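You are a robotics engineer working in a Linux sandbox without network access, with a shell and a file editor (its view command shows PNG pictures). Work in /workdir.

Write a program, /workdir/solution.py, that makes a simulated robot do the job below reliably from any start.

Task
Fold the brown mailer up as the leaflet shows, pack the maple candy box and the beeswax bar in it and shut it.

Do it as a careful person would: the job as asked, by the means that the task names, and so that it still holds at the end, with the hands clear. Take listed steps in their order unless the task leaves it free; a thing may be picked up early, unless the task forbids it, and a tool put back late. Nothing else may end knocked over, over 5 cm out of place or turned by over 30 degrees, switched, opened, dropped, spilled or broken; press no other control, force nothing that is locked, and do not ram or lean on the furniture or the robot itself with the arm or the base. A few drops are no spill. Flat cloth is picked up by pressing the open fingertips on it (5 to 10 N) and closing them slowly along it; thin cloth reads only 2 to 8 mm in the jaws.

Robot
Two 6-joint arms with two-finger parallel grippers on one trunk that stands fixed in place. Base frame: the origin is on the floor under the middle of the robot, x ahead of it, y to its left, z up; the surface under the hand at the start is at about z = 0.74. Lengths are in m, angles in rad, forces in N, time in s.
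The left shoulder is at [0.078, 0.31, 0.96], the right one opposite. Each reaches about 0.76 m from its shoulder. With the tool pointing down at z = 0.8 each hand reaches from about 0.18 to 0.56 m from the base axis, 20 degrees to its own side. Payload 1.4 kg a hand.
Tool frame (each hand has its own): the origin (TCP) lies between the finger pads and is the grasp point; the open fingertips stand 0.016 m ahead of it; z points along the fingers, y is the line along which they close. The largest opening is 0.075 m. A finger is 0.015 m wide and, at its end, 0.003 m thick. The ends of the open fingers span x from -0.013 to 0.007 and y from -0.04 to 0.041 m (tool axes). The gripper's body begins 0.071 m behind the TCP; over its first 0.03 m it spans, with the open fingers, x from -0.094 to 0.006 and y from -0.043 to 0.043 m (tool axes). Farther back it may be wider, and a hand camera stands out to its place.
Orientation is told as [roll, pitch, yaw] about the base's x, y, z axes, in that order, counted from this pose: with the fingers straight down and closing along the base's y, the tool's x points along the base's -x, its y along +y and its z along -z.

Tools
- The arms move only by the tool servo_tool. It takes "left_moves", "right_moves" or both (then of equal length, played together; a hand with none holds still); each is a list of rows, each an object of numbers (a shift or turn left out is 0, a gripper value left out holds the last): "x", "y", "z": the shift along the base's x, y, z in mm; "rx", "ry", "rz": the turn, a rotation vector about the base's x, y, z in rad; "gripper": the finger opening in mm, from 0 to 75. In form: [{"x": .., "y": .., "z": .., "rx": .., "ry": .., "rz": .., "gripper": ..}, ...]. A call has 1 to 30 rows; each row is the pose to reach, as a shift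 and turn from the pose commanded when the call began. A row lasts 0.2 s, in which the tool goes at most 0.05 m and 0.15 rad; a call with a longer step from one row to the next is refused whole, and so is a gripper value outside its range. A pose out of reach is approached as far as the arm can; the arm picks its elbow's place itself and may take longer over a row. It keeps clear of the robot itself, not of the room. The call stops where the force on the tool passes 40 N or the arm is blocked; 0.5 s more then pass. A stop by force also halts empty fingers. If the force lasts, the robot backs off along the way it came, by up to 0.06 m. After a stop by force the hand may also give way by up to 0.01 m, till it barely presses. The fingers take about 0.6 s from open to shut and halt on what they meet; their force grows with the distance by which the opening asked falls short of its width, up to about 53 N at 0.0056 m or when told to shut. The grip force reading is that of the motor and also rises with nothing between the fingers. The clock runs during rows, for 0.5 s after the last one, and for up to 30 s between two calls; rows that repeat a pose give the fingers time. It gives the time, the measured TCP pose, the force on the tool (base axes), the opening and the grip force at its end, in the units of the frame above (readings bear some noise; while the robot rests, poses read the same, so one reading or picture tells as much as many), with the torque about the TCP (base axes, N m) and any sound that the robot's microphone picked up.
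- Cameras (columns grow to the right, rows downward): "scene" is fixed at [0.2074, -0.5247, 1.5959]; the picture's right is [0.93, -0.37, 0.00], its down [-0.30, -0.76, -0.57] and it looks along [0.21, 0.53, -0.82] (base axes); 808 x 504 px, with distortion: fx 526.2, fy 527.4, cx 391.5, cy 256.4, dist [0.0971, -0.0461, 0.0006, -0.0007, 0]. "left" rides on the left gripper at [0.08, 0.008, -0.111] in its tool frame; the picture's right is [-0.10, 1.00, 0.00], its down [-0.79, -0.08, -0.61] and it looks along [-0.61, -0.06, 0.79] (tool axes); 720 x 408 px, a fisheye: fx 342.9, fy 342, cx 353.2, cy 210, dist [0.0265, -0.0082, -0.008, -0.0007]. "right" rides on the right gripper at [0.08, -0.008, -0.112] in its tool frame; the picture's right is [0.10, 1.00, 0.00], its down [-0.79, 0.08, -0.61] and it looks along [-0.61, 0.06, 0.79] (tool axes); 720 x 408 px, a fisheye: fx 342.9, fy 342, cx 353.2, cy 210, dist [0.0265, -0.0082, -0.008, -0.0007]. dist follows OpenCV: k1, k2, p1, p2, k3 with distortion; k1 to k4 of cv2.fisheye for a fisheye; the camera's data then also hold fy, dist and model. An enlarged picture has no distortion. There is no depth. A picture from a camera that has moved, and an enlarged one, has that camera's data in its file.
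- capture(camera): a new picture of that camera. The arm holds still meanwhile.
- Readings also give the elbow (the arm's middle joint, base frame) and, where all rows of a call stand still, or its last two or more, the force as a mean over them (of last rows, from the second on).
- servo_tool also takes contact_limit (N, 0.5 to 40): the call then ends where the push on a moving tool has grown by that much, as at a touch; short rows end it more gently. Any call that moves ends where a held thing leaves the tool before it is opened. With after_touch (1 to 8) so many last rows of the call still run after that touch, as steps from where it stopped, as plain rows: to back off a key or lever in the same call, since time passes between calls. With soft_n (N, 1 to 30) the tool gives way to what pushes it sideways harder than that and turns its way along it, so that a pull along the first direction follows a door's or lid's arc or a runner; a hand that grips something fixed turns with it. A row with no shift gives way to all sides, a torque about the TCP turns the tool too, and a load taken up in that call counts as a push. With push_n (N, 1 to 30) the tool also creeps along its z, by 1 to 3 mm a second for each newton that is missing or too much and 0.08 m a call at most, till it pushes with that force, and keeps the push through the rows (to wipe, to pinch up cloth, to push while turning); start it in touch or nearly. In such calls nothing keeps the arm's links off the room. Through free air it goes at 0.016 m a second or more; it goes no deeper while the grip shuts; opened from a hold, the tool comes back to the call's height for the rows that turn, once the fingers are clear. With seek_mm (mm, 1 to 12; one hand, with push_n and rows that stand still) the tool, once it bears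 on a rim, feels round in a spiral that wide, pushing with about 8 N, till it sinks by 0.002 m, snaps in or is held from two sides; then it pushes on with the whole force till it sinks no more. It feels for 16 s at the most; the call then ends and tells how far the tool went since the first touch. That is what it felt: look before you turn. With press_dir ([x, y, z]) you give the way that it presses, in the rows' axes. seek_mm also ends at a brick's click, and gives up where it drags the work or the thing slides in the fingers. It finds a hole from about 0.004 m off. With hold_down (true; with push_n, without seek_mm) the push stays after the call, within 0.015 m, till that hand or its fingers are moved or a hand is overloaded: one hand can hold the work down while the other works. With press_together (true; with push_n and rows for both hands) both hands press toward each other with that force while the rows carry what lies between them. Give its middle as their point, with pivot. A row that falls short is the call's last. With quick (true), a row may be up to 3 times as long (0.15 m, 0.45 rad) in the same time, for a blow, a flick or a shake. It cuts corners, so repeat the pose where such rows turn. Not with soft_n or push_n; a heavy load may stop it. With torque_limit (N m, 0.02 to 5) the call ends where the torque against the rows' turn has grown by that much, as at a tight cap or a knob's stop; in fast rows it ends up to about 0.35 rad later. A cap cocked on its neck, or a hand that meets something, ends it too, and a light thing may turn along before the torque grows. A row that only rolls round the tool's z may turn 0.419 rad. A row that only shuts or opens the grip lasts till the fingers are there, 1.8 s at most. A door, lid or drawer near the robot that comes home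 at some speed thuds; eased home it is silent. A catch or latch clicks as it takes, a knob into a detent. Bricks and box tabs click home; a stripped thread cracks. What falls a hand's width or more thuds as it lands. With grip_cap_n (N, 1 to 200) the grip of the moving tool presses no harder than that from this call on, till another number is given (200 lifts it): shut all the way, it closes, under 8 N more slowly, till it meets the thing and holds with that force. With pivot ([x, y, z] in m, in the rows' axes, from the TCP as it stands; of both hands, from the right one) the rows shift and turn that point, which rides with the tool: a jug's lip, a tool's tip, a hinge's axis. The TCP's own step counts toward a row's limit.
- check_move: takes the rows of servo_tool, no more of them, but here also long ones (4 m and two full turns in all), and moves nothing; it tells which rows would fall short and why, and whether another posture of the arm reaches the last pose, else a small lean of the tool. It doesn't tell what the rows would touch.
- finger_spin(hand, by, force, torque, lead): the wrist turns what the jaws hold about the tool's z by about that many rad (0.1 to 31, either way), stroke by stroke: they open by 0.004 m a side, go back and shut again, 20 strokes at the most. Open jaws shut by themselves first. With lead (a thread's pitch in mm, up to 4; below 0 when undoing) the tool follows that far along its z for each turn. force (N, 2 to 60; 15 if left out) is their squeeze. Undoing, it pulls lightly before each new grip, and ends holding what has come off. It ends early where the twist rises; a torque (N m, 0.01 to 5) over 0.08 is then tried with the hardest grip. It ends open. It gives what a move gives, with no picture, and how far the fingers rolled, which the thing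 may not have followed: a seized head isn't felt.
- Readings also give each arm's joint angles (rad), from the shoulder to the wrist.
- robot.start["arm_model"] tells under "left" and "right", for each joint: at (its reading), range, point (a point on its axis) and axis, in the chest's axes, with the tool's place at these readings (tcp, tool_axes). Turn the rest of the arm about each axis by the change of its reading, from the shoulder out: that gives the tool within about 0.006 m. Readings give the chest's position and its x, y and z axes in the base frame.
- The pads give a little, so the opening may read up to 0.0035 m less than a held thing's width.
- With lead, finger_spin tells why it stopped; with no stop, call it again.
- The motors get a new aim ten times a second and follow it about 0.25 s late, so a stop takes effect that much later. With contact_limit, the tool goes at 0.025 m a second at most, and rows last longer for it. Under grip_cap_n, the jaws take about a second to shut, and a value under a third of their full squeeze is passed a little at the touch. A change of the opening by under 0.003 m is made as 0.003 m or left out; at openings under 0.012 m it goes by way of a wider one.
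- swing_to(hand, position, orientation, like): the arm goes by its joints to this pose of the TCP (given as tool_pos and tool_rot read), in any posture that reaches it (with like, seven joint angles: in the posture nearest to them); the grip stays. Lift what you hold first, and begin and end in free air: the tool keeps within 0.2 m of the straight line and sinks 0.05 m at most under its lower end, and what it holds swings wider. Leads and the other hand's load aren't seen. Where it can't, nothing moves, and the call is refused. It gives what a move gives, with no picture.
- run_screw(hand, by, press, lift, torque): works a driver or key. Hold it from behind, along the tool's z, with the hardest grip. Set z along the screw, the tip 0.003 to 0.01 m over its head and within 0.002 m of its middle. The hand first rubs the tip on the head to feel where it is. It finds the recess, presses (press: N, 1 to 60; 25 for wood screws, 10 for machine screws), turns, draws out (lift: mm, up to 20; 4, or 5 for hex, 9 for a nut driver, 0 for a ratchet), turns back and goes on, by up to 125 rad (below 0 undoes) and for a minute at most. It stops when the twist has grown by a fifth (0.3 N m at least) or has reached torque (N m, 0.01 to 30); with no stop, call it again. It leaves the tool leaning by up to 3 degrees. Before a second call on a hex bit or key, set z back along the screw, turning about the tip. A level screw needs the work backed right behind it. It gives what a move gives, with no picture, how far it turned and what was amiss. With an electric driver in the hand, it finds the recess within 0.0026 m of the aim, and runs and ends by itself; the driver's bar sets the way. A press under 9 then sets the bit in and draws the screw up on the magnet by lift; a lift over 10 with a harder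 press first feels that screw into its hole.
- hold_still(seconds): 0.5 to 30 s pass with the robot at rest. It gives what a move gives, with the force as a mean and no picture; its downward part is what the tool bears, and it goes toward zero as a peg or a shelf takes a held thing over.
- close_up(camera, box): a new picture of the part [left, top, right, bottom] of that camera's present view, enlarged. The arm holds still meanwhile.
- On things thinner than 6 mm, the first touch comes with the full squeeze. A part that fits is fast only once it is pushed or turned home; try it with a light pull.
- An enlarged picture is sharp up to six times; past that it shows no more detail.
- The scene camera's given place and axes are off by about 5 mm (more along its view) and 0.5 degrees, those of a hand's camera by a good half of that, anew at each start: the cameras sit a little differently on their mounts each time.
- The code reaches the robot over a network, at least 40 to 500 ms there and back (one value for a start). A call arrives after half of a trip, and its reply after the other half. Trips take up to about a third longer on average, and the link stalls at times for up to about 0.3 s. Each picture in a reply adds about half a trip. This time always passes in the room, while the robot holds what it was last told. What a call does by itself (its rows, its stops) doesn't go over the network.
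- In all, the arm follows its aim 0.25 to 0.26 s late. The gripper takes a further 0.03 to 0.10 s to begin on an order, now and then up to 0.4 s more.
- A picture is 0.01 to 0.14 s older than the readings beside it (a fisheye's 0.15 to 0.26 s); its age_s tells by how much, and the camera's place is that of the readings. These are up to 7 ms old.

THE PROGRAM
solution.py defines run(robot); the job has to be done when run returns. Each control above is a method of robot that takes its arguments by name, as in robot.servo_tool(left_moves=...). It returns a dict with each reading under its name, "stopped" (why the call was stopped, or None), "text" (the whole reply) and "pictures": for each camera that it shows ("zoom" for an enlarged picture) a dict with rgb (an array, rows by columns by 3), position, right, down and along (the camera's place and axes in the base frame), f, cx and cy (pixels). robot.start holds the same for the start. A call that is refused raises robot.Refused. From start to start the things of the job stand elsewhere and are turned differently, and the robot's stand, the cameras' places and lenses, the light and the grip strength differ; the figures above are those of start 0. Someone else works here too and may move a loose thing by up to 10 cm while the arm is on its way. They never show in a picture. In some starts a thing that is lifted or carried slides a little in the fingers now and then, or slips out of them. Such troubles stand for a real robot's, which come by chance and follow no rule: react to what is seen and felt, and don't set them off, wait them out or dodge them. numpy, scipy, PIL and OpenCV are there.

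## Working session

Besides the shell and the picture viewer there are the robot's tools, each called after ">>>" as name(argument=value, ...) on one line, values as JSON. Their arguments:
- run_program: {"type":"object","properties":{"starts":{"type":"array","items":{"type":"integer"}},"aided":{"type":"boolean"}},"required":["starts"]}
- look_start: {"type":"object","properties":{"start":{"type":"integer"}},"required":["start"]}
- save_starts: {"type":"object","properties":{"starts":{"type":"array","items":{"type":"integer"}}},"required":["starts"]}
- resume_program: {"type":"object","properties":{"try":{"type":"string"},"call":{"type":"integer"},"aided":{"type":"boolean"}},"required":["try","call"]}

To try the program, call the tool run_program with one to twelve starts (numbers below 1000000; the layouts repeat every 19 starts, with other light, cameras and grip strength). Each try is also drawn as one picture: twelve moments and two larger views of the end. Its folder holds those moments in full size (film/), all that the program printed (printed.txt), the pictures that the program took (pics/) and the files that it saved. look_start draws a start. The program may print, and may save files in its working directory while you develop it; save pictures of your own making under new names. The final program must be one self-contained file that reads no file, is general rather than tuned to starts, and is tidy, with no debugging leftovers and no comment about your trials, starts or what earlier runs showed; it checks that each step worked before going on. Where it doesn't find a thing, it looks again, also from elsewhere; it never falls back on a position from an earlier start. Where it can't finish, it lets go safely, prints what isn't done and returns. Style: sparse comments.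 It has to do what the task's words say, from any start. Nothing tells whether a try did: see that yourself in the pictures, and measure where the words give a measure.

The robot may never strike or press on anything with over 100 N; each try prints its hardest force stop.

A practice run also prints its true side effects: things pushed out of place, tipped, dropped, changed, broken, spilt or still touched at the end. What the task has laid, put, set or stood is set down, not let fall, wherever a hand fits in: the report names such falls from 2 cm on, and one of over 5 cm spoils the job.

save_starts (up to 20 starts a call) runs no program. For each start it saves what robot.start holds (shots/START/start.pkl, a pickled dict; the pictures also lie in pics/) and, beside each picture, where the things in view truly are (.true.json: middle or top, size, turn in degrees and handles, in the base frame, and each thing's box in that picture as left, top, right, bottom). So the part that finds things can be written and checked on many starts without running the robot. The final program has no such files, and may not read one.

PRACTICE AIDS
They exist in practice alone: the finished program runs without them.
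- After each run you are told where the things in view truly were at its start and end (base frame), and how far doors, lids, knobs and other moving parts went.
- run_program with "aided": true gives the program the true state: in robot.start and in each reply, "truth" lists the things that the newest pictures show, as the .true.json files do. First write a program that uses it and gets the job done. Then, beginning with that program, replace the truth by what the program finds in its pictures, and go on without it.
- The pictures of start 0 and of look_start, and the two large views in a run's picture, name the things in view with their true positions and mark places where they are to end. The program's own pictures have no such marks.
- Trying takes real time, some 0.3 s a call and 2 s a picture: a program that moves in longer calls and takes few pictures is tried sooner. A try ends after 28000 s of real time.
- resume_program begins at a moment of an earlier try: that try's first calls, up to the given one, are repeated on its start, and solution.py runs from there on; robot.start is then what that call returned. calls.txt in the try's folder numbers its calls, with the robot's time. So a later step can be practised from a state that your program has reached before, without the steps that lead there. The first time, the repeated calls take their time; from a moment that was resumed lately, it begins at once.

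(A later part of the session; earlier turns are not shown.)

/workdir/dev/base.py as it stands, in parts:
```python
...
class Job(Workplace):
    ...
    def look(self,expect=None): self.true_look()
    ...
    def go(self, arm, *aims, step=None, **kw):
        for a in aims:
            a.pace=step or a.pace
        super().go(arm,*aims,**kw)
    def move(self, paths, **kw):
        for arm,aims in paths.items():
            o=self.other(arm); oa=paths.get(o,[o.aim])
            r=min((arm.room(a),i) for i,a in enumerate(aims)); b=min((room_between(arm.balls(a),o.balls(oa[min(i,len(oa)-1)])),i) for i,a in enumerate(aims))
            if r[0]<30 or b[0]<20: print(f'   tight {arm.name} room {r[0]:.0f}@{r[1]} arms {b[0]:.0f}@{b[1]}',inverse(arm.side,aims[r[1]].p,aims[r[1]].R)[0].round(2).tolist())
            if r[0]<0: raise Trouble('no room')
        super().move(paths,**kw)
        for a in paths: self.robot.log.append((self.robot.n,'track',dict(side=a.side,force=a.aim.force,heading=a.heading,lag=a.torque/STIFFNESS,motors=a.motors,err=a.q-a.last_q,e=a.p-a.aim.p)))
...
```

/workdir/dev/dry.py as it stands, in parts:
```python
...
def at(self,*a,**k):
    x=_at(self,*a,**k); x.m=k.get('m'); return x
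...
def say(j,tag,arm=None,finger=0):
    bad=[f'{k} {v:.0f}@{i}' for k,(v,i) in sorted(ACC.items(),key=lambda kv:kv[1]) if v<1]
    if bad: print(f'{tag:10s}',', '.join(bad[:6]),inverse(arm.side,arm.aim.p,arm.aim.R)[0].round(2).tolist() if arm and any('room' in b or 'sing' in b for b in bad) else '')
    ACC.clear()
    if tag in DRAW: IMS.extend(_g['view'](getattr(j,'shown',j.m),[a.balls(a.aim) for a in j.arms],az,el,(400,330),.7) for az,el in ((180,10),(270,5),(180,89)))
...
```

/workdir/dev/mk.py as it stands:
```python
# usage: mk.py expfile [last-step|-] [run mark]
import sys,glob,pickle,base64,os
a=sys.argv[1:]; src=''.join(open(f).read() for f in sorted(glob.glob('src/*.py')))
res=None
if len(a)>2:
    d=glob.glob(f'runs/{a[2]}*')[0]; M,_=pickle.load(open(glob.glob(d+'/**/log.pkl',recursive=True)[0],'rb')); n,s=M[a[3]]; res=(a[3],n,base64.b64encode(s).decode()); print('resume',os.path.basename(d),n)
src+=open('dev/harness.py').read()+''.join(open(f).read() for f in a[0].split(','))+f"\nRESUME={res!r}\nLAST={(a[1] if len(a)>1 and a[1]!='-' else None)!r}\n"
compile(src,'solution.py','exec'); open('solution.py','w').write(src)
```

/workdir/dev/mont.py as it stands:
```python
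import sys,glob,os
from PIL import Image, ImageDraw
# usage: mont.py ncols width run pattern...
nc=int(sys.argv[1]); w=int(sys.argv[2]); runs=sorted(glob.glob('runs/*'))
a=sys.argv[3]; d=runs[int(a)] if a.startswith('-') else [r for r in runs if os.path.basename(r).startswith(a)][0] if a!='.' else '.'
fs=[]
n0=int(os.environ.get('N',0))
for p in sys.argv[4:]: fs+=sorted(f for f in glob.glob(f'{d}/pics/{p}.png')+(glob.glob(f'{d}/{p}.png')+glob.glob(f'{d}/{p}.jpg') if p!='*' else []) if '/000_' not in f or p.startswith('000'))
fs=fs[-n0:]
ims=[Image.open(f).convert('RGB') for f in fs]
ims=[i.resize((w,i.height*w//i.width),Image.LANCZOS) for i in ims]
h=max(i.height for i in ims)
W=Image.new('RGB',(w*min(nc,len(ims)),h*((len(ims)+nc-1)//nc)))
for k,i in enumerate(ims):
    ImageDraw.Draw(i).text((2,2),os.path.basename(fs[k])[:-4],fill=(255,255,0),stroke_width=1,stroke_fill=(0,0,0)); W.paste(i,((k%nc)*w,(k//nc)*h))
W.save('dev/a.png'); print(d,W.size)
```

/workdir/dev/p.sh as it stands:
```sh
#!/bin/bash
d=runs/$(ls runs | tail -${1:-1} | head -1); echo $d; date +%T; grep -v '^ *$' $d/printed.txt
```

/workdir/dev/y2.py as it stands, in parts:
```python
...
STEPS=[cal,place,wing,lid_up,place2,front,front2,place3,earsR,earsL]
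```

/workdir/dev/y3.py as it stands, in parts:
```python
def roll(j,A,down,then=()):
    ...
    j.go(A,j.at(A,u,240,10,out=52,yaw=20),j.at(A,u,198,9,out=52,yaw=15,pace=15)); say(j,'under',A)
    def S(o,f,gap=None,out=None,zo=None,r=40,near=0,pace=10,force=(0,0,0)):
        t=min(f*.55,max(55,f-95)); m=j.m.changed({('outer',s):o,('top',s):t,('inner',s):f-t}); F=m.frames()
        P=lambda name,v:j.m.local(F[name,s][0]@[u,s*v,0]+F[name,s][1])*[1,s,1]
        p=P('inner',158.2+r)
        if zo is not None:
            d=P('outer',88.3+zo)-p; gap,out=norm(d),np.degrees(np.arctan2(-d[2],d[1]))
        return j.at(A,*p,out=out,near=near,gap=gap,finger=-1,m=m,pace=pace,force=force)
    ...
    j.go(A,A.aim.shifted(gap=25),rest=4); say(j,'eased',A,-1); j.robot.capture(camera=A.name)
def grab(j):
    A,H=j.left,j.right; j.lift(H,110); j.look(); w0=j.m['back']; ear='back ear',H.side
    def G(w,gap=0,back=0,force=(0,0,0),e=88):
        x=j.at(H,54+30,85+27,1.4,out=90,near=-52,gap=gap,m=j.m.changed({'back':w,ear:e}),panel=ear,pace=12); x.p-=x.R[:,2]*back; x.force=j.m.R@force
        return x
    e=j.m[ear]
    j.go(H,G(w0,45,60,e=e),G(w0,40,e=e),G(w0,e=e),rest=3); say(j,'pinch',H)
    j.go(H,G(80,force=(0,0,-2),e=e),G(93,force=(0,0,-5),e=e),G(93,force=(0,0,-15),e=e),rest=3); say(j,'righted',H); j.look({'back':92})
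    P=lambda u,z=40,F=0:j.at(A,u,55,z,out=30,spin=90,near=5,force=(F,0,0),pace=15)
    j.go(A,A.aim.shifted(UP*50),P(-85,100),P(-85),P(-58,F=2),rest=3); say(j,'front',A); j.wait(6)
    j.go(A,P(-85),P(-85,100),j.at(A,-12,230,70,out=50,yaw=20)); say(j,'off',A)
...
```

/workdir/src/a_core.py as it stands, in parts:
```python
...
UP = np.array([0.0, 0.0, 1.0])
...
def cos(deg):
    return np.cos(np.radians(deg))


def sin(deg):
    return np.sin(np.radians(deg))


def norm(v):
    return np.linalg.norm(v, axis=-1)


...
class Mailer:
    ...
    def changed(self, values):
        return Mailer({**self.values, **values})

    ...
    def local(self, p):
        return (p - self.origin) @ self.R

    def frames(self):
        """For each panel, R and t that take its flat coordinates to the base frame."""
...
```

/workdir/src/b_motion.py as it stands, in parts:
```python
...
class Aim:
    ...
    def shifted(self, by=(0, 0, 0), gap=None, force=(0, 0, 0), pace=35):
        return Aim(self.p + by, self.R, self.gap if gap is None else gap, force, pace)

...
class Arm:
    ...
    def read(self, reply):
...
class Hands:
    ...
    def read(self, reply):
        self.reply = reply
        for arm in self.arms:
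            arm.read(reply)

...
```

```bash
cd /workdir && dev/p.sh; N=2 python3 dev/mont.py 2 600 -1 '*'
```

```text
runs/058_start4
11:52:08
136   338s lifted     r [25.9 93.3 29.1] e[-8.9  1.3 -0.6] F[ 0.6 -0.4 15.7] g2 | 384,4,7,-8d,t4 front=85 back=92 lid=-25 Lfe=85? Lbe=80? Rfe=85 Rbe=72 Ro=4 Rw=9
137   340s under      l [-11.6 207.8   3.7] e[ 0.4  9.8 -5.3] F[-0.9  6.1 -1.2] g0 | 385,3,8,-9d,t5 
139   342s set        r [43.5 90.8 35. ] e[1.3 1.3 1.2] F[-2.1  1.3 17. ] g2 | 392,3,8,-7d,t8 back=87 lid=-37? Lo=12 Lt=8 Li=7 Rbe=75 Ro=2
140   345s 60         l [-16.9  94.2  94. ] e[-4.8 -0.2 -0.4] F[ 2.   1.8 -0.3] g58 | 390,2,1,-5d,t0 back=79 lid=-25? Lfe=88 Lbe=88 Lo=83 Lt=6 Li=5
141   347s then       r [22.7 92.5 29.1] e[-2.4  1.7 -0.9] F[ 3.1 -0.9 10.9] g2 | 382,-2,1,-2d,t0 back=93 Lbe=89 Lo=81 Rbe=79 Ro=0
142   350s 88         l [-15.   43.8  72.4] e[-2.8 -2.1  7.7] F[-1.8  3.9  4.4] g52 | 381,-3,0,-2d,t0 lid=-31? Lfe=90 Lo=90 Lt=58 Li=28
   !! 143 ['stopped in row 6 (left hand): the held thing left the tool; the commanded pose is now the measured one']
144   353s 135        l [-11.   51.1  46.5] e[ 1.2 -2.4  5.3] F[-1.7  3.1  3.7] g37 | 382,-3,1,-2d,t0 Lt=61 Li=69
   !! 145 ['stopped in row 8 (left hand): the held thing left the tool; the commanded pose is now the measured one']
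146   356s 178        l [-10.5  77.3  31.5] e[ 1.5 -2.1  6.3] F[-0.2 -4.1  7.9] g10 | 383,-4,2,-1d,t1 lid=-28? Lt=69 Li=111
148   358s squeezed   l [-10.4  77.6  31.5] e[ 1.6 -1.8  6.3] F[-1.5 -2.8  6.8] g10 | 383,-4,2,-2d,t1 
149   361s eased      l [-9.5 67.6 34.3] e[ 2.6 -3.9  8.5] F[ 0.3 -0.9  0.7] g26 | 383,-3,2,-2d,t1 back=91 Lo=89 Lt=61 Li=101
150   361s MARK rollL | 383,-3,2,-2d,t1 front=85 back=91 lid=-29? Lfe=89 Lbe=89 Lo=89 Lt=61 Li=101 Rfe=85 Rbe=79 Rw=9
real 64
runs/058_start4 (1200, 340)
```

```bash
cd /workdir && cat > dev/y4.py <<'E'
def y1(j):
    A,H=j.left,j.right; j.look()
    for cap in (6,12,25):
        j.go(A,j.at(A,-12,85,38,near=20,gap=24,pace=5),j.at(A,-12,85,38,near=20,gap=0),rest=4,grip_cap_n=cap); say(j,f'cap {cap}',A)
        j.go(A,j.at(A,-12,85,22,near=20,gap=0,pace=3,force=(0,0,-cap*1.2)),rest=2); say(j,'wiped',A)
    j.go(A,j.at(A,-12,85,25,near=20,gap=20),j.at(A,-12,85,25,near=20,gap=0),rest=4,grip_cap_n=8); say(j,'light',A)
    j.go(H,H.aim.shifted(),H.aim.shifted(gap=30),H.aim.shifted(UP*70,gap=30)); say(j,'let go',H)
    P=lambda z,F=0,v=-82:j.at(H,30,v,z,out=60,yaw=0,near=10,force=(0,0,-F),pace=10)
    j.go(H,P(95,v=0),P(85),P(70)); say(j,'over',H); j.robot.capture(camera=H.name)
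    for F in (6,12,20,28):
        j.go(H,P(68,F),rest=2); say(j,f'F {F}',H)
    j.go(H,P(68),P(85)); j.go(A,A.aim.shifted(gap=30),rest=4); say(j,'eased',A,-1); j.robot.capture(camera=A.name)
STEPS+=[y1]
E
python3 dev/mk.py dev/base.py,dev/x1.py,dev/y2.py,dev/y3.py,dev/y4.py - 058 rollL; python3 dev/dry.py
```

```text
resume 058_start4 150
-- y1
cap 6      l:Lo -6@1, l:Lt -6@1, l:Li -5@1, l:Lfe -2@1 
wiped      l:Li -7@0, l:Lt -6@0, l:Lo -6@0, l:Lfe -2@0 
cap 12     l:Lo -6@1, l:Lt -6@1, l:Li -5@1, l:Lfe -2@1 
wiped      l:Li -7@0, l:Lt -6@0, l:Lo -6@0, l:Lfe -2@0 
cap 25     l:Li -6@0, l:Lo -6@1, l:Lt -6@1, l:Lfe -2@1 
wiped      l:Li -7@0, l:Lt -6@0, l:Lo -6@0, l:Lfe -2@0 
light      l:Li -7@1, l:Lt -6@1, l:Lo -6@1, l:Lfe -2@1 
let go     r:Rbe -5@0 
over       r:arms -33@1, r:body/Rw -22@0, r:body/lid -22@2, r:body/tuck -14@1, r:lid -12@2, r:Rw -4@0 
F 6        r:arms -27@0, r:body/lid -22@0, r:lid -11@0, r:body/tuck -4@0, r:body/back -2@0 
F 12       r:arms -27@0, r:body/lid -22@0, r:lid -11@0, r:body/tuck -3@0, r:body/back -2@0 
F 20       r:arms -27@0, r:body/lid -22@0, r:lid -11@0, r:body/tuck -3@0, r:body/back -2@0 
F 28       r:arms -27@0, r:body/lid -22@0, r:lid -11@0, r:body/tuck -3@0, r:body/back -2@0 
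eased      l:arms -33@0, r:arms -33@1, r:body/lid -22@0, r:body/tuck -14@1, r:lid -11@0, l:Li -3@0 
```

```bash
cd /workdir && python3 - <<'E'
s=open('dev/y4.py').read()
s=s.replace("j.at(A,-12,85,25,near=20,gap=20),j.at(A,-12,85,25,near=20,gap=0)","j.at(A,-12,85,30,near=20,gap=26),j.at(A,15,85,35,near=30,gap=26),j.at(A,15,85,35,near=30,gap=0)")
s=s.replace("j.at(H,30,v,z,out=60,yaw=0,near=10,","j.at(H,-36,v,z,out=62,yaw=20,")
open('dev/y4.py','w').write(s)
E
python3 dev/mk.py dev/base.py,dev/x1.py,dev/y2.py,dev/y3.py,dev/y4.py - 058 rollL; python3 dev/dry.py | tail -7
```

```text
resume 058_start4 150
let go     r:Rbe -5@0 
over       r:arms -36@1, r:room -9@0, r:body/front -3@2 [0.66, 0.67, 2.33, -0.87, 1.12, 1.31]
F 6        r:arms -28@0, r:room -8@0, r:body/front -5@0, r:front 0@0 [0.66, 0.67, 2.32, -0.88, 1.12, 1.31]
F 12       r:arms -27@0, r:room -8@0, r:body/front -5@0, r:front 0@0 [0.66, 0.67, 2.32, -0.88, 1.12, 1.31]
F 20       r:arms -27@0, r:room -8@0, r:body/front -5@0, r:front 0@0 [0.66, 0.67, 2.32, -0.88, 1.12, 1.31]
F 28       r:arms -27@0, r:room -8@0, r:body/front -5@0, r:front 0@0 [0.66, 0.67, 2.32, -0.88, 1.12, 1.31]
eased      l:arms -36@0, r:arms -36@1, r:room -8@0, r:body/front -5@0, l:Li -1@0, r:front 0@0 [-0.65, 0.5, 2.05, 0.15, 1.28, -0.54]
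```

```bash
cd /workdir && python3 - <<'E'
s=open('dev/y3.py').read()
i=s.index("    def S(o,f"); k=s.index("def grab(j)")
s=s[:i]+'''    def S(o,f,gap=None,out=None,zo=None,r=38,near=20,pace=10,N=0,force=(0,0,0)):
        t=np.interp(f,[0,24,102,180],[0,12,88,88]); m=j.m.changed({('outer',s):o,('top',s):t,('inner',s):f-t}); F=m.frames()
        P=lambda name,v:j.m.local(F[name,s][0]@[u,s*v,0]+F[name,s][1])*[1,s,1]
        p=P('inner',158.2+r)
        if zo is not None:
            d=P('outer',88.3+zo)-p; gap,out=norm(d),np.degrees(np.arctan2(-d[2],d[1]))
        return j.at(A,*p,out=out,near=near,gap=gap,finger=-1,m=m,pace=pace,force=np.array(force)+N*np.array([0,-sin(o+f),cos(o+f)]))
    j.move({A:[S(15,10,0,55,near=10)],H:down[:1]}); j.go(H,*down[1:],rest=2); say(j,'set',H); j.look({'back':92})
    j.go(A,*[S(o,11,g,50,N=1.2,near=15) for o,g in ((30,10),(45,40),(60,72),(75,72),(90,72))]); say(j,'up',A,-1)
    if then: j.go(H,*then,rest=2); say(j,'then',H); j.look()
    j.go(A,*[S(90,f,72,45,N=2.8) for f in (25,40,55,70)]); say(j,'70',A,-1)
    j.go(A,S(90,85,72,40,N=2.8,force=(0,-.5,0)),S(90,102,64,35,N=2.8,force=(0,-1,0))); say(j,'102',A,-1)
    j.go(A,S(90,118,zo=26,force=(0,-1,-2.5),pace=5),S(90,135,zo=22,force=(0,-1,-2.5),pace=5),rest=2); say(j,'135',A,-1)
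    j.go(A,S(90,158,zo=22,force=(0,-1,-2),pace=4),rest=2); say(j,'158',A,-1)
    j.go(A,S(90,178,zo=24,pace=4),rest=4); say(j,'178',A,-1); j.robot.capture(camera=A.name)
    j.go(A,A.aim.shifted(gap=3),rest=4); say(j,'squeezed',A,-1)
    j.go(A,A.aim.shifted(gap=25),rest=4); say(j,'eased',A,-1); j.robot.capture(camera=A.name)
'''+s[k:]
open('dev/y3.py','w').write(s)
E
python3 dev/mk.py dev/base.py,dev/x1.py,dev/y2.py,dev/y3.py - 057 grab; python3 dev/dry.py | grep body
```

```text
resume 057_start4 135
lifted     r:Rbe -6@0, r:body/Rw -1@0 
set        r:body/Rw -17@0, r:Rw -12@0, r:body/lid -10@0, r:Rbe -5@0, l:Li -4@0, r:back -1@0 
then       r:body/Rw -12@0, r:Rbe -3@0 
```

>>> resume_program(try="057_start4", call=135, aided=true)

```text
start 4: the program ran to its end; ended at 361 s after 16 calls; force stops 0; side effects: gift box right back ear is still touched; gift box left side is still touched; gift box left inner is still touched; picture: runs/059_start4/film.png
truly, at the start (base frame, m): brown mailer middle [0.419, 0.02, 0.741], turned -72.0 degrees; maple candy box middle [0.542, 0.26, 0.749], turned -105.0 degrees; brown mailer inside top [0.423, 0.021, 0.743], turned -72.0 degrees; beeswax bar middle [0.485, -0.336, 0.748], turned 107.0 degrees; brown mailer right front ear middle [0.372, -0.109, 0.741], turned to -0.0 degrees (shut 90.0, open 0.0); brown mailer front wall middle [0.338, -0.006, 0.741], turned to 0.0 degrees (shut 90.0, open 0.0); brown mailer right outer wall middle [0.455, -0.094, 0.741], turned to -0.0 degrees (shut 90.0, open 0.0); brown mailer right wall top middle [0.466, -0.128, 0.741], turned to 0.0 degrees (shut 90.0, open 0.0); brown mailer right inner wall middle [0.476, -0.16, 0.741], turned to 0.0 degrees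 (shut 90.0, open 0.0); brown mailer left front ear middle [0.306, 0.098, 0.741], turned to -0.0 degrees (shut 90.0, open 0.0); brown mailer right back ear middle [0.532, -0.058, 0.741], turned to 0.0 degrees (shut 90.0, open 0.0); brown mailer back wall middle [0.5, 0.046, 0.741], turned to -0.0 degrees (shut 90.0, open 0.0); brown mailer left outer wall middle [0.382, 0.134, 0.741], turned to -0.0 degrees (shut 90.0, open 0.0); brown mailer left inner wall middle [0.361, 0.2, 0.741], turned to 0.0 degrees (shut 90.0, open 0.0); brown mailer left wall top middle [0.372, 0.167, 0.741], turned to 0.0 degrees (shut 90.0, open 0.0); brown mailer right lid wing middle [0.611, -0.024, 0.741], turned to 0.0 degrees (shut 90.0, open 0.0)
truly, at the end (base frame, m): brown mailer middle [0.386, 0.002, 0.742], turned -95.0 degrees; maple candy box middle [0.542, 0.26, 0.749], turned -105.0 degrees; beeswax bar middle [0.485, -0.336, 0.748], turned 107.0 degrees; brown mailer left front ear middle [0.36, 0.09, 0.774], turned to 89.3 degrees (shut 90.0, open 0.0); brown mailer right back ear middle [0.409, -0.09, 0.771], turned to 75.9 degrees (shut 90.0, open 0.0); brown mailer left inner wall middle [0.392, 0.075, 0.779], turned to 100.4 degrees (shut 90.0, open 0.0); brown mailer left outer wall middle [0.393, 0.091, 0.773], turned to 88.6 degrees (shut 90.0, open 0.0); brown mailer left wall top middle [0.393, 0.089, 0.806], turned to 59.3 degrees (shut 90.0, open 0.0); brown mailer right front ear middle [0.346, -0.082, 0.774], turned to 84.9 degrees (shut 90.0, open 0.0); brown mailer right outer wall middle [0.376, -0.117, 0.742], turned to 0.0 degrees (shut 90.0, open 0.0); brown mailer right wall top middle [0.374, -0.152, 0.742], turned to 0.0 degrees (shut 90.0, open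 0.0); brown mailer front wall middle [0.329, 0.007, 0.773], turned to 84.9 degrees (shut 90.0, open 0.0); brown mailer right lid wing middle [0.452, -0.103, 0.853], turned to 9.3 degrees (shut 90.0, open 0.0); brown mailer back wall middle [0.439, -0.002, 0.773], turned to 91.3 degrees (shut 90.0, open 0.0); brown mailer right inner wall middle [0.371, -0.186, 0.742], turned to 0.4 degrees (shut 90.0, open 0.0); brown mailer left lid wing middle [0.472, 0.096, 0.851], turned to 0.1 degrees (shut 90.0, open 0.0)
truly, parts that move: brown mailer right front ear turns from 90 (shut) to 0 (open) degrees: -0 at the start, -0 to 85 on the way, 84.9 at the end; brown mailer front wall turns from 90 (shut) to 0 (open) degrees: 0 at the start, 0 to 85.3 on the way, 84.9 at the end; brown mailer right outer wall turns from 90 (shut) to 0 (open) degrees: -0 at the start, -0 to 4.5 on the way, 0 at the end; brown mailer right wall top turns from 90 (shut) to 0 (open) degrees: 0 at the start, -0.2 to 0 on the way, 0 at the end; brown mailer right inner wall turns from 90 (shut) to 0 (open) degrees: 0 at the start, 0 to 0.4 on the way, 0.4 at the end; brown mailer left front ear turns from 90 (shut) to 0 (open) degrees: -0 at the start, -0 to 90 on the way, 89.3 at the end; brown mailer right back ear turns from 90 (shut) to 0 (open) degrees: 0 at the start, 0 to 77.6 on the way, 75.9 at the end; brown mailer back wall turns from 90 (shut) to 0 (open) degrees: -0 at the start, -0 to 92.6 on the way, 91.3 at the end
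```

```bash
cd /workdir && dev/p.sh; N=2 python3 dev/mont.py 2 600 -1 '*'
```

```text
runs/059_start4
11:55:26
136   338s lifted     r [25.9 93.3 29.1] e[-8.9  1.3 -0.6] F[ 0.3 -0.4 15.6] g2 | 384,4,7,-8d,t4 front=85 back=92 lid=-25 Lfe=85? Lbe=80? Rfe=85 Rbe=72 Ro=4 Rw=9
137   340s under      l [ -9.9 208.9   3.4] e[ 2.1 10.9 -5.6] F[-0.8  6.9 -1.1] g0 | 385,3,7,-9d,t5 
139   342s set        r [43.8 92.1 34.9] e[1.5 2.7 1.1] F[-1.9  2.  17.4] g2 | 391,1,4,-6d,t4 back=83 lid=-31? Lo=12 Lt=8 Li=8 Rbe=76 Ro=1
140   346s up         l [-13.6  79.9 110.7] e[-1.4 -2.1  1.7] F[ 2.3  1.2 -1. ] g72 | 389,0,1,-5d,t0 back=79 lid=-25? Lfe=89 Lbe=89 Lo=90 Lt=7 Li=6
141   347s then       r [24.8 91.5 29. ] e[ 0.5  2.4 -0.9] F[ 2.3 -1.3 12.4] g2 | 387,-1,1,-3d,t0 back=93 Lt=6 Rbe=78
142   349s 70         l [-20.8  45.6  79.8] e[-9.2 -1.9 -3.1] F[-1.2  1.3  3.4] g72 | 387,-2,0,-4d,t0 Lt=61 Li=13
143   351s 102        l [-16.2  38.1  64.5] e[-4.  -6.6  5.1] F[-2.6  2.1  5.3] g64 | 387,-2,0,-4d,t0 lid=-30? Lt=54 Li=43
144   353s 135        l [-16.1  53.2  35.7] e[-4.1 -1.  -2.6] F[-0.3  1.4  1.7] g38 | 387,-2,0,-4d,t0 Lt=61 Li=80
145   355s 158        l [-16.1  64.6  27.6] e[-4.1 -1.6 -2.3] F[-0.9  1.1  1.8] g24 | 387,-2,0,-4d,t0 Lt=64 Li=96
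   !! 146 ['stopped in row 6 (left hand): the held thing left the tool; the commanded pose is now the measured one']
147   358s 178        l [-16.2  82.7  23.4] e[-4.1  3.2 -2.9] F[-0.7 -2.8  0.9] g9 | 386,1,1,-4d,t0 Lt=68 Li=112
149   359s squeezed   l [-16.2  83.   23.3] e[-4.   3.5 -3. ] F[-1.4 -3.1  1.7] g9 | 386,2,1,-4d,t0 
150   361s eased      l [-15.7  68.7  25.5] e[-3.4 -2.8 -1.9] F[-0.5 -0.2  0.7] g25 | 386,2,1,-5d,t0 Lt=59 Li=100 Rbe=76
151   361s MARK rollL | 386,2,1,-5d,t0 front=85 back=91 lid=-30? Lfe=89 Lbe=89 Lo=89 Lt=59 Li=100 Rfe=85 Rbe=76 Rw=9
real 68
runs/059_start4 (1200, 340)
```

```bash
cd /workdir && ls && wc -l src/*.py dev/*.py && cat src/a_core.py src/b_motion.py
```

```text
dev
pics
runs
shots
solution.py
src
start0
   187 src/a_core.py
   172 src/b_motion.py
   137 src/c_vision.py
    58 src/d_job.py
    33 dev/base.py
    18 dev/cal1.py
    54 dev/cal2.py
    20 dev/cam.py
    41 dev/dry.py
    24 dev/e1.py
    22 dev/e2.py
    34 dev/e3.py
    21 dev/e4.py
    19 dev/e5.py
    46 dev/e6.py
    23 dev/e7.py
    31 dev/e8.py
    36 dev/e9.py
    76 dev/flat.py
    45 dev/geo0.py
    77 dev/harness.py
    16 dev/id.py
    98 dev/lib0.py
    56 dev/lib1.py
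     8 dev/mk.py
    16 dev/mont.py
    89 dev/plan.py
     7 dev/t.py
    23 dev/tr.py
    22 dev/tr2.py
    58 dev/x1.py
    14 dev/x2.py
    19 dev/x3.py
    22 dev/y0.py
    22 dev/y1.py
    55 dev/y2.py
    37 dev/y3.py
    13 dev/y4.py
    18 dev/z1.py
  1767 total
"""Folds the mailer, packs the candy box and the beeswax bar, and shuts the lid.

Lengths are in mm and hinge angles in degrees. The mailer's frame has its origin on the table under
the middle of its base, u from the front wall toward the lid, v to the left and z up.
"""
import re

import cv2
import numpy as np
from scipy.ndimage import map_coordinates
from scipy.optimize import least_squares
from scipy.spatial.transform import Rotation

TABLE = 740.0
CARD = 2.8
TIP = 16.0
DOWN = np.diag([-1.0, 1.0, -1.0])
UP = np.array([0.0, 0.0, 1.0])
LEFT, RIGHT = 1, -1


class Trouble(Exception):
    """A step did not work."""


def turn(vector):
    return cv2.Rodrigues(np.asarray(vector, float))[0]


def turn_of(R):
    return Rotation.from_matrix(R).as_rotvec()


def Rx(deg):
    return turn([np.radians(deg), 0, 0])


def Ry(deg):
    return turn([0, np.radians(deg), 0])


def Rz(deg):
    return turn([0, 0, np.radians(deg)])


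def cos(deg):
    return np.cos(np.radians(deg))


def sin(deg):
    return np.sin(np.radians(deg))


def norm(v):
    return np.linalg.norm(v, axis=-1)


# ---------------------------------------------------------------- the arms' geometry

JOINT_RANGE = np.array([[-2.58, -1.54, 0.03, -1.54, 0.03, -2.06], [2.58, 2.06, 3.05, 1.54, 3.11, 2.06]])
AXES = np.array([[0, 0, 1], [0, 1, 0], [0, 1, 0], [0, 1, 0], [0, 0, -1], [1, 0, 0]], float)
LINKS = np.array([[20, 0, 0], [0, 0, 264], [245, 0, 60], [74, 0, 0], [0, 0, 0], [182.3, 0, -44]], float)
FLANGE = np.array([[0.0, 0, 1], [0, 1, 0], [-1, 0, 0]])
RAISED = np.array([0, 0, np.pi / 2, 0, np.pi / 2, 0])


def forward(side, q):
    """Fingertip, tool axes, and each joint's point and axis."""
    p, R, points, axes = np.array([60.0, 300 * side, 960]), np.eye(3), [], []
    for axis, link, angle in zip(AXES, LINKS, q - RAISED):
        points.append(p)
        axes.append(R @ axis)
        R = R @ turn(axis * angle)
        p = p + R @ link
    return p, R @ FLANGE, np.array(points), np.array(axes)


def inverse(side, p, R):
    """Joint angles for a fingertip pose, and the margin to their limits (negative: out of reach)."""
    R = R @ FLANGE.T
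    x, y, z = p - R @ LINKS[5] - [60, 300 * side, 960]
    azimuth = np.arctan2(y, x)
    R = turn([0, 0, -azimuth]) @ R
    pitch = np.arctan2(-R[2, 0], R[0, 0])
    x, z = np.hypot(x, y) - 20 - 74 * np.cos(pitch), z + 74 * np.sin(pitch)
    upper, fore = 264, np.hypot(245, 60)
    stretch = (x * x + z * z - upper ** 2 - fore ** 2) / (2 * upper * fore)
    bend = np.arccos(np.clip(stretch, -1, 1))
    shoulder = np.arctan2(x, z) - np.arctan2(fore * np.sin(bend), upper + fore * np.cos(bend))
    elbow = bend + np.arctan2(60, 245)
    q = np.array([azimuth, shoulder, elbow, pitch - shoulder - elbow + np.pi / 2,
                  np.arccos(np.clip(R[1, 0], -1, 1)), np.arctan2(-R[1, 2], R[1, 1])])
    margin = min((q - JOINT_RANGE[0]).min(), (JOINT_RANGE[1] - q).min(), 1 - stretch)
    return np.clip(q, *JOINT_RANGE), margin


def arm_balls(side, q, gap):
    """The arm as spheres: rows of x, y, z and radius."""
    p, R, joints, axes = forward(side, q)
    hand = [(x, s * (gap / 2 + r), z, r) for s in (-1, 1)
            for z, back, r in ((-3, -5, 2), (-12, -13, 3), (-24, -24, 4), (-38, -36, 7), (-54, -56, 10))
            for x in np.linspace(back + r, 6.5 - r, 4)]
    hand += [(x, y, -80, 16) for x in (-10, -32, -55, -78) for y in (-30, 0, 30)]
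    hand += [(-44, 0, z, 30) for z in (-115, -140, -165, -185)] + [(-85, 0, -112, 16)]
    hand += [(x, 6 * side, -140, 8) for x in (0, 20, 40, 60)] + [(88, 8 * side, -137, 16)]
    hand = np.array(hand, float)
    links = [(*(joints[4] - axes[4] * d), 33) for d in (30, 55)]
    links += [(*(joints[i] + (joints[i + 1] - joints[i]) * t), 40) for i in (1, 2) for t in np.linspace(0.3, 1, 6)]
    return np.r_[np.c_[p + hand[:, :3] @ R.T, hand[:, 3]], links]


def chest_room(balls):
    x, z, radius = balls[:-12, [0, 2, 3]].T
    return (np.hypot(np.maximum(x - 180, 0), np.maximum(np.abs(z - 868) - 25, 0)) - radius).min()


def room_between(a, b):
    return (norm(a[:, None, :3] - b[None, :, :3]) - a[:, None, 3] - b[None, :, 3]).min()


# ---------------------------------------------------------------- the mailer's geometry

def mirrored(half):
    return half + [(u, -v) for u, v in half[::-1] if v]


def blank():
    """Each panel's parent, a point on its hinge, its direction from the hinge, and its flat outline."""
    panels = {
        'base': (None, (0, 0), (1, 0), mirrored([(-54, 88.3), (54, 88.3)])),
        'front': ('base', (-54, 0), (-1, 0), mirrored([(-107, 0), (-110, 7), (-117, 10), (-117, 85), (-54, 85)])),
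        'back': ('base', (54, 0), (1, 0), mirrored([(54, 85), (117.1, 85)])),
        'lid': ('back', (117.1, 0), (1, 0), mirrored([(117.1, 77), (221.6, 77)])),
        'tuck': ('lid', (221.6, 0), (1, 0), mirrored([(221.6, 72.4), (257, 72.4), (266, 70.5), (273, 66),
                                                      (277.4, 59.3), (279.2, 51)]))}
    ear = [(57.7, 85), (57.7, 130.7), (61.8, 134.7), (99, 134.7), (113.7, 110), (115.2, 85)]
    flaps = {
        'front ear': ('front', 85, [(-u, v) for u, v in ear[::-1]]),
        'back ear': ('back', 85, ear),
        'wing': ('lid', 77, [(120.5, 77), (121.5, 86), (124.5, 93), (131, 103.7), (141.2, 114.2),
                             (154.2, 124.2), (165.2, 130.9), (196.5, 130.9), (215.7, 77)]),
        'outer': ('base', 88.3, [(-55.7, 88.3), (-55.7, 151.3), (55.7, 151.3), (55.7, 88.3)]),
        'top': ('outer', 151.3, [(-52, 151.3), (-52, 158.2), (52, 158.2), (52, 151.3)]),
        'inner': ('top', 158.2, [(-51.8, 158.2), (-48.6, 218.9), (-40.3, 218.9), (-37, 221.7), (-20.5, 221.7),
                                 (-17, 218.9), (17, 218.9), (20.5, 221.7), (37, 221.7), (40.3, 218.9),
                                 (48.6, 218.9), (51.8, 158.2)])}
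    for side in (LEFT, RIGHT):
        for name, (parent, hinge, outline) in flaps.items():
            panels[name, side] = (parent if parent in panels else (parent, side), (0, side * hinge), (0, side),
                                  [(u, side * v) for u, v in outline[::side]])
    return {name: (parent, np.array([*hinge, CARD / 2]), np.array([*out, 0.0]), np.array(outline, float))
            for name, (parent, hinge, out, outline) in panels.items()}


PANELS = blank()


class Mailer:
    """Where the mailer lies and how far each hinge is folded."""

    def __init__(self, values):
        self.values = {'z': 0.0, **{name: 0.0 for name in PANELS}, **values}
        self.origin = np.array([self['x'], self['y'], TABLE + self['z']])
        self.R = Rz(self['yaw'])

    def __getitem__(self, key):
        return self.values[key]

    def changed(self, values):
        return Mailer({**self.values, **values})

    def world(self, p):
        return self.origin + np.asarray(p, float) @ self.R.T

    def local(self, p):
        return (p - self.origin) @ self.R

    def frames(self):
        """For each panel, R and t that take its flat coordinates to the base frame."""
        frames = {None: (self.R, self.origin)}
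        for name, (parent, hinge, out, _) in PANELS.items():
            R, t = frames[parent]
            folded = R @ turn(np.radians(self[name]) * np.array([out[1], -out[0], 0]))
            frames[name] = folded, t + (R - folded) @ hinge
        del frames[None]
        return frames


# ---------------------------------------------------------------- moving the arms

STIFFNESS = np.array([80, 80, 80, 10, 10, 10.0])
DEADBAND = np.array([5.5, 7.7, 2, 12, 9.5, 11]) * 1e-3
DEADBAND_PER_LOAD = np.array([0, 1.7, 2.5, 5, 18, 0]) * 1e-3
SAG = np.array([0, 0.37, 0.47, 0, 5, 0]) * 1e-3
GIVE = np.array([0.05, 0.05, 0.03, 0.27, 0.2, 0.15])
PLAY = np.array([0.12, 0, 0, 0.13, 0.15, 0.06])
WEIGHTS = (np.arange(6)[:, None] <= [1, 2, 3, 5]) * [14.4, 9.6, 8.5, 6.9]
USUAL_TRIM = np.array([0] * 10 + [-0.85] + [0] * 6)
TRIM_SPREAD = np.array([0.8, 0.5, 0.5, 3, 3, 3, 15, 8, 5, 0.3, 0.2, 2.5, 2.5, 2.5, 0.3, 0.3, 0.3])


class Aim:
    """A pose of the point between the fingertips, the opening, the force to press with, and mm a row."""

    def __init__(self, p, R, gap, force=(0, 0, 0), pace=35):
        self.p, self.R, self.gap, self.force, self.pace = np.array(p, float), R, gap, np.array(force, float), pace

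    def toward(self, other, t):
        return Aim(self.p + (other.p - self.p) * t, turn(turn_of(other.R @ self.R.T) * t) @ self.R,
                   self.gap + (other.gap - self.gap) * t, self.force + (other.force - self.force) * t)

    def steps_to(self, other, length, angle):
        return max(norm(other.p - self.p) / length, norm(turn_of(other.R @ self.R.T)) / angle,
                   norm(other.force - self.force) / 4, abs(other.gap - self.gap) / 25)

    def shifted(self, by=(0, 0, 0), gap=None, force=(0, 0, 0), pace=35):
        return Aim(self.p + by, self.R, self.gap if gap is None else gap, force, pace)

    def turned(self, pivot, R):
        return Aim(pivot + R @ (self.p - pivot), R @ self.R, self.gap, R @ self.force, self.pace)

    def row(self, start):
        shift = self.p - start.p - (self.R - start.R)[:, 2] * TIP
        values = np.r_[shift, turn_of(self.R @ start.R.T), np.clip(self.gap, 0, 75)]
        return dict(zip(('x', 'y', 'z', 'rx', 'ry', 'rz', 'gripper'), map(float, values)))


class Arm:
    """One arm. Its trim holds what the motors' readings miss: six joint offsets, a shift of the hand,
    a tilt of the arm's foot, and a shift and turn of the camera on its mount."""

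    def __init__(self, side, start):
        self.side, self.name = side, 'left' if side == LEFT else 'right'
        self.trim = USUAL_TRIM.copy()
        model = start['arm_model'][self.name]
        R = Rotation.from_matrix(np.array(model['tool_axes']).T).as_matrix()
        self.sent = Aim((np.array(model['tcp']) + start['chest position']) * 1000 + R[:, 2] * TIP, R, 75)
        self.read(start)
        self.take_over(self.sent)
        view = View(start['pictures'][self.name])
        self.mount = (view.p - self.reading.p) @ self.reading.R, self.reading.R.T @ view.R

    def read(self, reply):
        R = Rotation.from_euler('xyz', reply[self.name + '_tool_rot']).as_matrix() @ DOWN
        self.gap = reply[self.name + '_finger_gap'] * 1000
        self.reading = Aim(np.array(reply[self.name + '_tool_pos']) * 1000 + R[:, 2] * TIP, R, self.gap)
        self.motors = inverse(self.side, self.reading.p, R)[0]
        self.torque = STIFFNESS * (inverse(self.side, self.sent.p, self.sent.R)[0] - self.motors)
        self.q = self.motors + self.error(self.motors, self.torque, self.trim)
        self.p, self.R = forward(self.side, self.q)[:2]
        self.force = np.array(reply[self.name + '_wrist_force'])

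    def weight(self, q):
        """The torque that gravity puts on each joint."""
        p, R, joints, axes = forward(self.side, q)
        centres = np.array([joints[1:3].mean(0), joints[2:4].mean(0), joints[4], p + R @ [-44, 0, -120]])
        levers = WEIGHTS @ centres - WEIGHTS.sum(1)[:, None] * joints
        return (np.cross(UP, levers) * axes).sum(1) / 1000

    def error(self, motors, torque, trim):
        """How far the joints truly stand from the motors."""
        p, _, joints, axes = forward(self.side, motors)
        jacobian = np.r_[np.cross(axes, p - joints).T, axes.T]
        tilt = np.radians([*trim[9:11], 0])
        shift, lean = np.linalg.solve(jacobian, np.c_[[*trim[6:9], 0, 0, 0], [*np.cross(tilt, p - joints[0]), *tilt]]).T
        load = self.weight(motors) - torque
        return (np.radians(trim[:6] + GIVE * load + PLAY * np.tanh(load / 0.1))
                + shift / max(1, np.abs(shift).max() / 0.168) + lean)

    def motors_for(self, q, torque=0):
        motors = q
        for _ in range(3):
            motors = q - self.error(motors, torque, self.trim)
        return motors

    def camera(self, motors, torque, trim):
        p, R = forward(self.side, motors + self.error(motors, torque, trim))[:2]
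        return p + R @ (self.mount[0] + trim[11:14]), R @ turn(np.radians(trim[14:])) @ self.mount[1]

    def balls(self, aim):
        return arm_balls(self.side, inverse(self.side, aim.p, aim.R)[0], aim.gap)

    def room(self, aim):
        """Roughly how many mm the aim stays off the joints' limits and the robot's chest."""
        q, margin = inverse(self.side, aim.p, aim.R)
        if margin < 0:
            return 200 * margin
        motors = q - self.error(q, 0, self.trim)
        margin = min(margin, (motors - JOINT_RANGE[0]).min(), (JOINT_RANGE[1] - motors).min())
        return min(200 * margin, *(chest_room(arm_balls(self.side, angles, aim.gap)) for angles in (q, motors)))

    def take_over(self, commanded):
        self.sent, self.aim = commanded, Aim(self.p, self.R, commanded.gap)
        self.last_q, self.heading = self.q, np.zeros(6)

    def command(self, aim):
        """The pose to command so that soft, sticky joints come to the aim and press as it asks."""
        q = inverse(self.side, aim.p, aim.R)[0]
        self.heading = np.clip(self.heading + (q - self.last_q) / 0.002, -1, 1)
        self.last_q = q
        p, _, joints, axes = forward(self.side, q)
        weight = self.weight(q)
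        lead = (DEADBAND + DEADBAND_PER_LOAD * np.abs(weight)) * self.heading - SAG * weight
        torque = np.cross(axes, p - joints) @ aim.force / 1000 + STIFFNESS * lead
        return Aim(*forward(self.side, self.motors_for(q, torque) + torque / STIFFNESS)[:2], aim.gap)


class Hands:
    def __init__(self, robot):
        self.robot = robot
        self.left, self.right = self.arms = [Arm(side, robot.start) for side in (LEFT, RIGHT)]

    def other(self, arm):
        return self.right if arm is self.left else self.left

    def read(self, reply):
        self.reply = reply
        for arm in self.arms:
            arm.read(reply)

    def wait(self, seconds):
        self.read(self.robot.hold_still(seconds=seconds))

    def go(self, arm, *aims, **options):
        self.move({arm: aims}, **options)

    def move(self, paths, rest=0, carrying=False, **options):
        """Takes each arm through its aims."""
        arms, commands = list(paths), []
        for leg in range(max(map(len, paths.values()))):
            goals = {arm: aims[min(leg, len(aims) - 1)] for arm, aims in paths.items()}
            count = int(max(arm.aim.steps_to(goal, goal.pace, 0.125) for arm, goal in goals.items()) - 1e-6) + 1
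            commands += [[arm.command(arm.aim.toward(goals[arm], (i + 1) / count)) for arm in arms] for i in range(count)]
            for arm in arms:
                arm.aim = goals[arm]
        commands += commands[-1:] * rest
        while commands:
            rows = [[arm.sent for arm in arms]]
            for command in commands:
                pairs = list(zip(rows[-1], command))
                parts = int(max(a.steps_to(b, 46, 0.145) for a, b in pairs) - 1e-6) + 1
                rows += [[a.toward(b, (k + 1) / parts) for a, b in pairs] for k in range(parts)]
            rows, commands = rows[1:31], rows[31:]
            self.send(arms, rows, **options)
            if self.reply['stopped'] or 'out of reach' in self.reply['text']:
                slid = re.search(r'stopped in row (\d+).*held thing left', self.reply['text'])
                for arm in arms:
                    arm.sent = arm.reading
                    if carrying or not slid:
                        arm.take_over(arm.reading)
                if carrying or not slid:
                    raise Trouble('an arm was stopped')
                commands = rows[int(slid[1]) - 1:] + commands

    def send(self, arms, rows, **options):
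        for arm, commands in zip(arms, zip(*rows)):
            options[arm.name + '_moves'] = [command.row(arm.sent) for command in commands]
            arm.sent = commands[-1]
        self.read(self.robot.servo_tool(**options))
```

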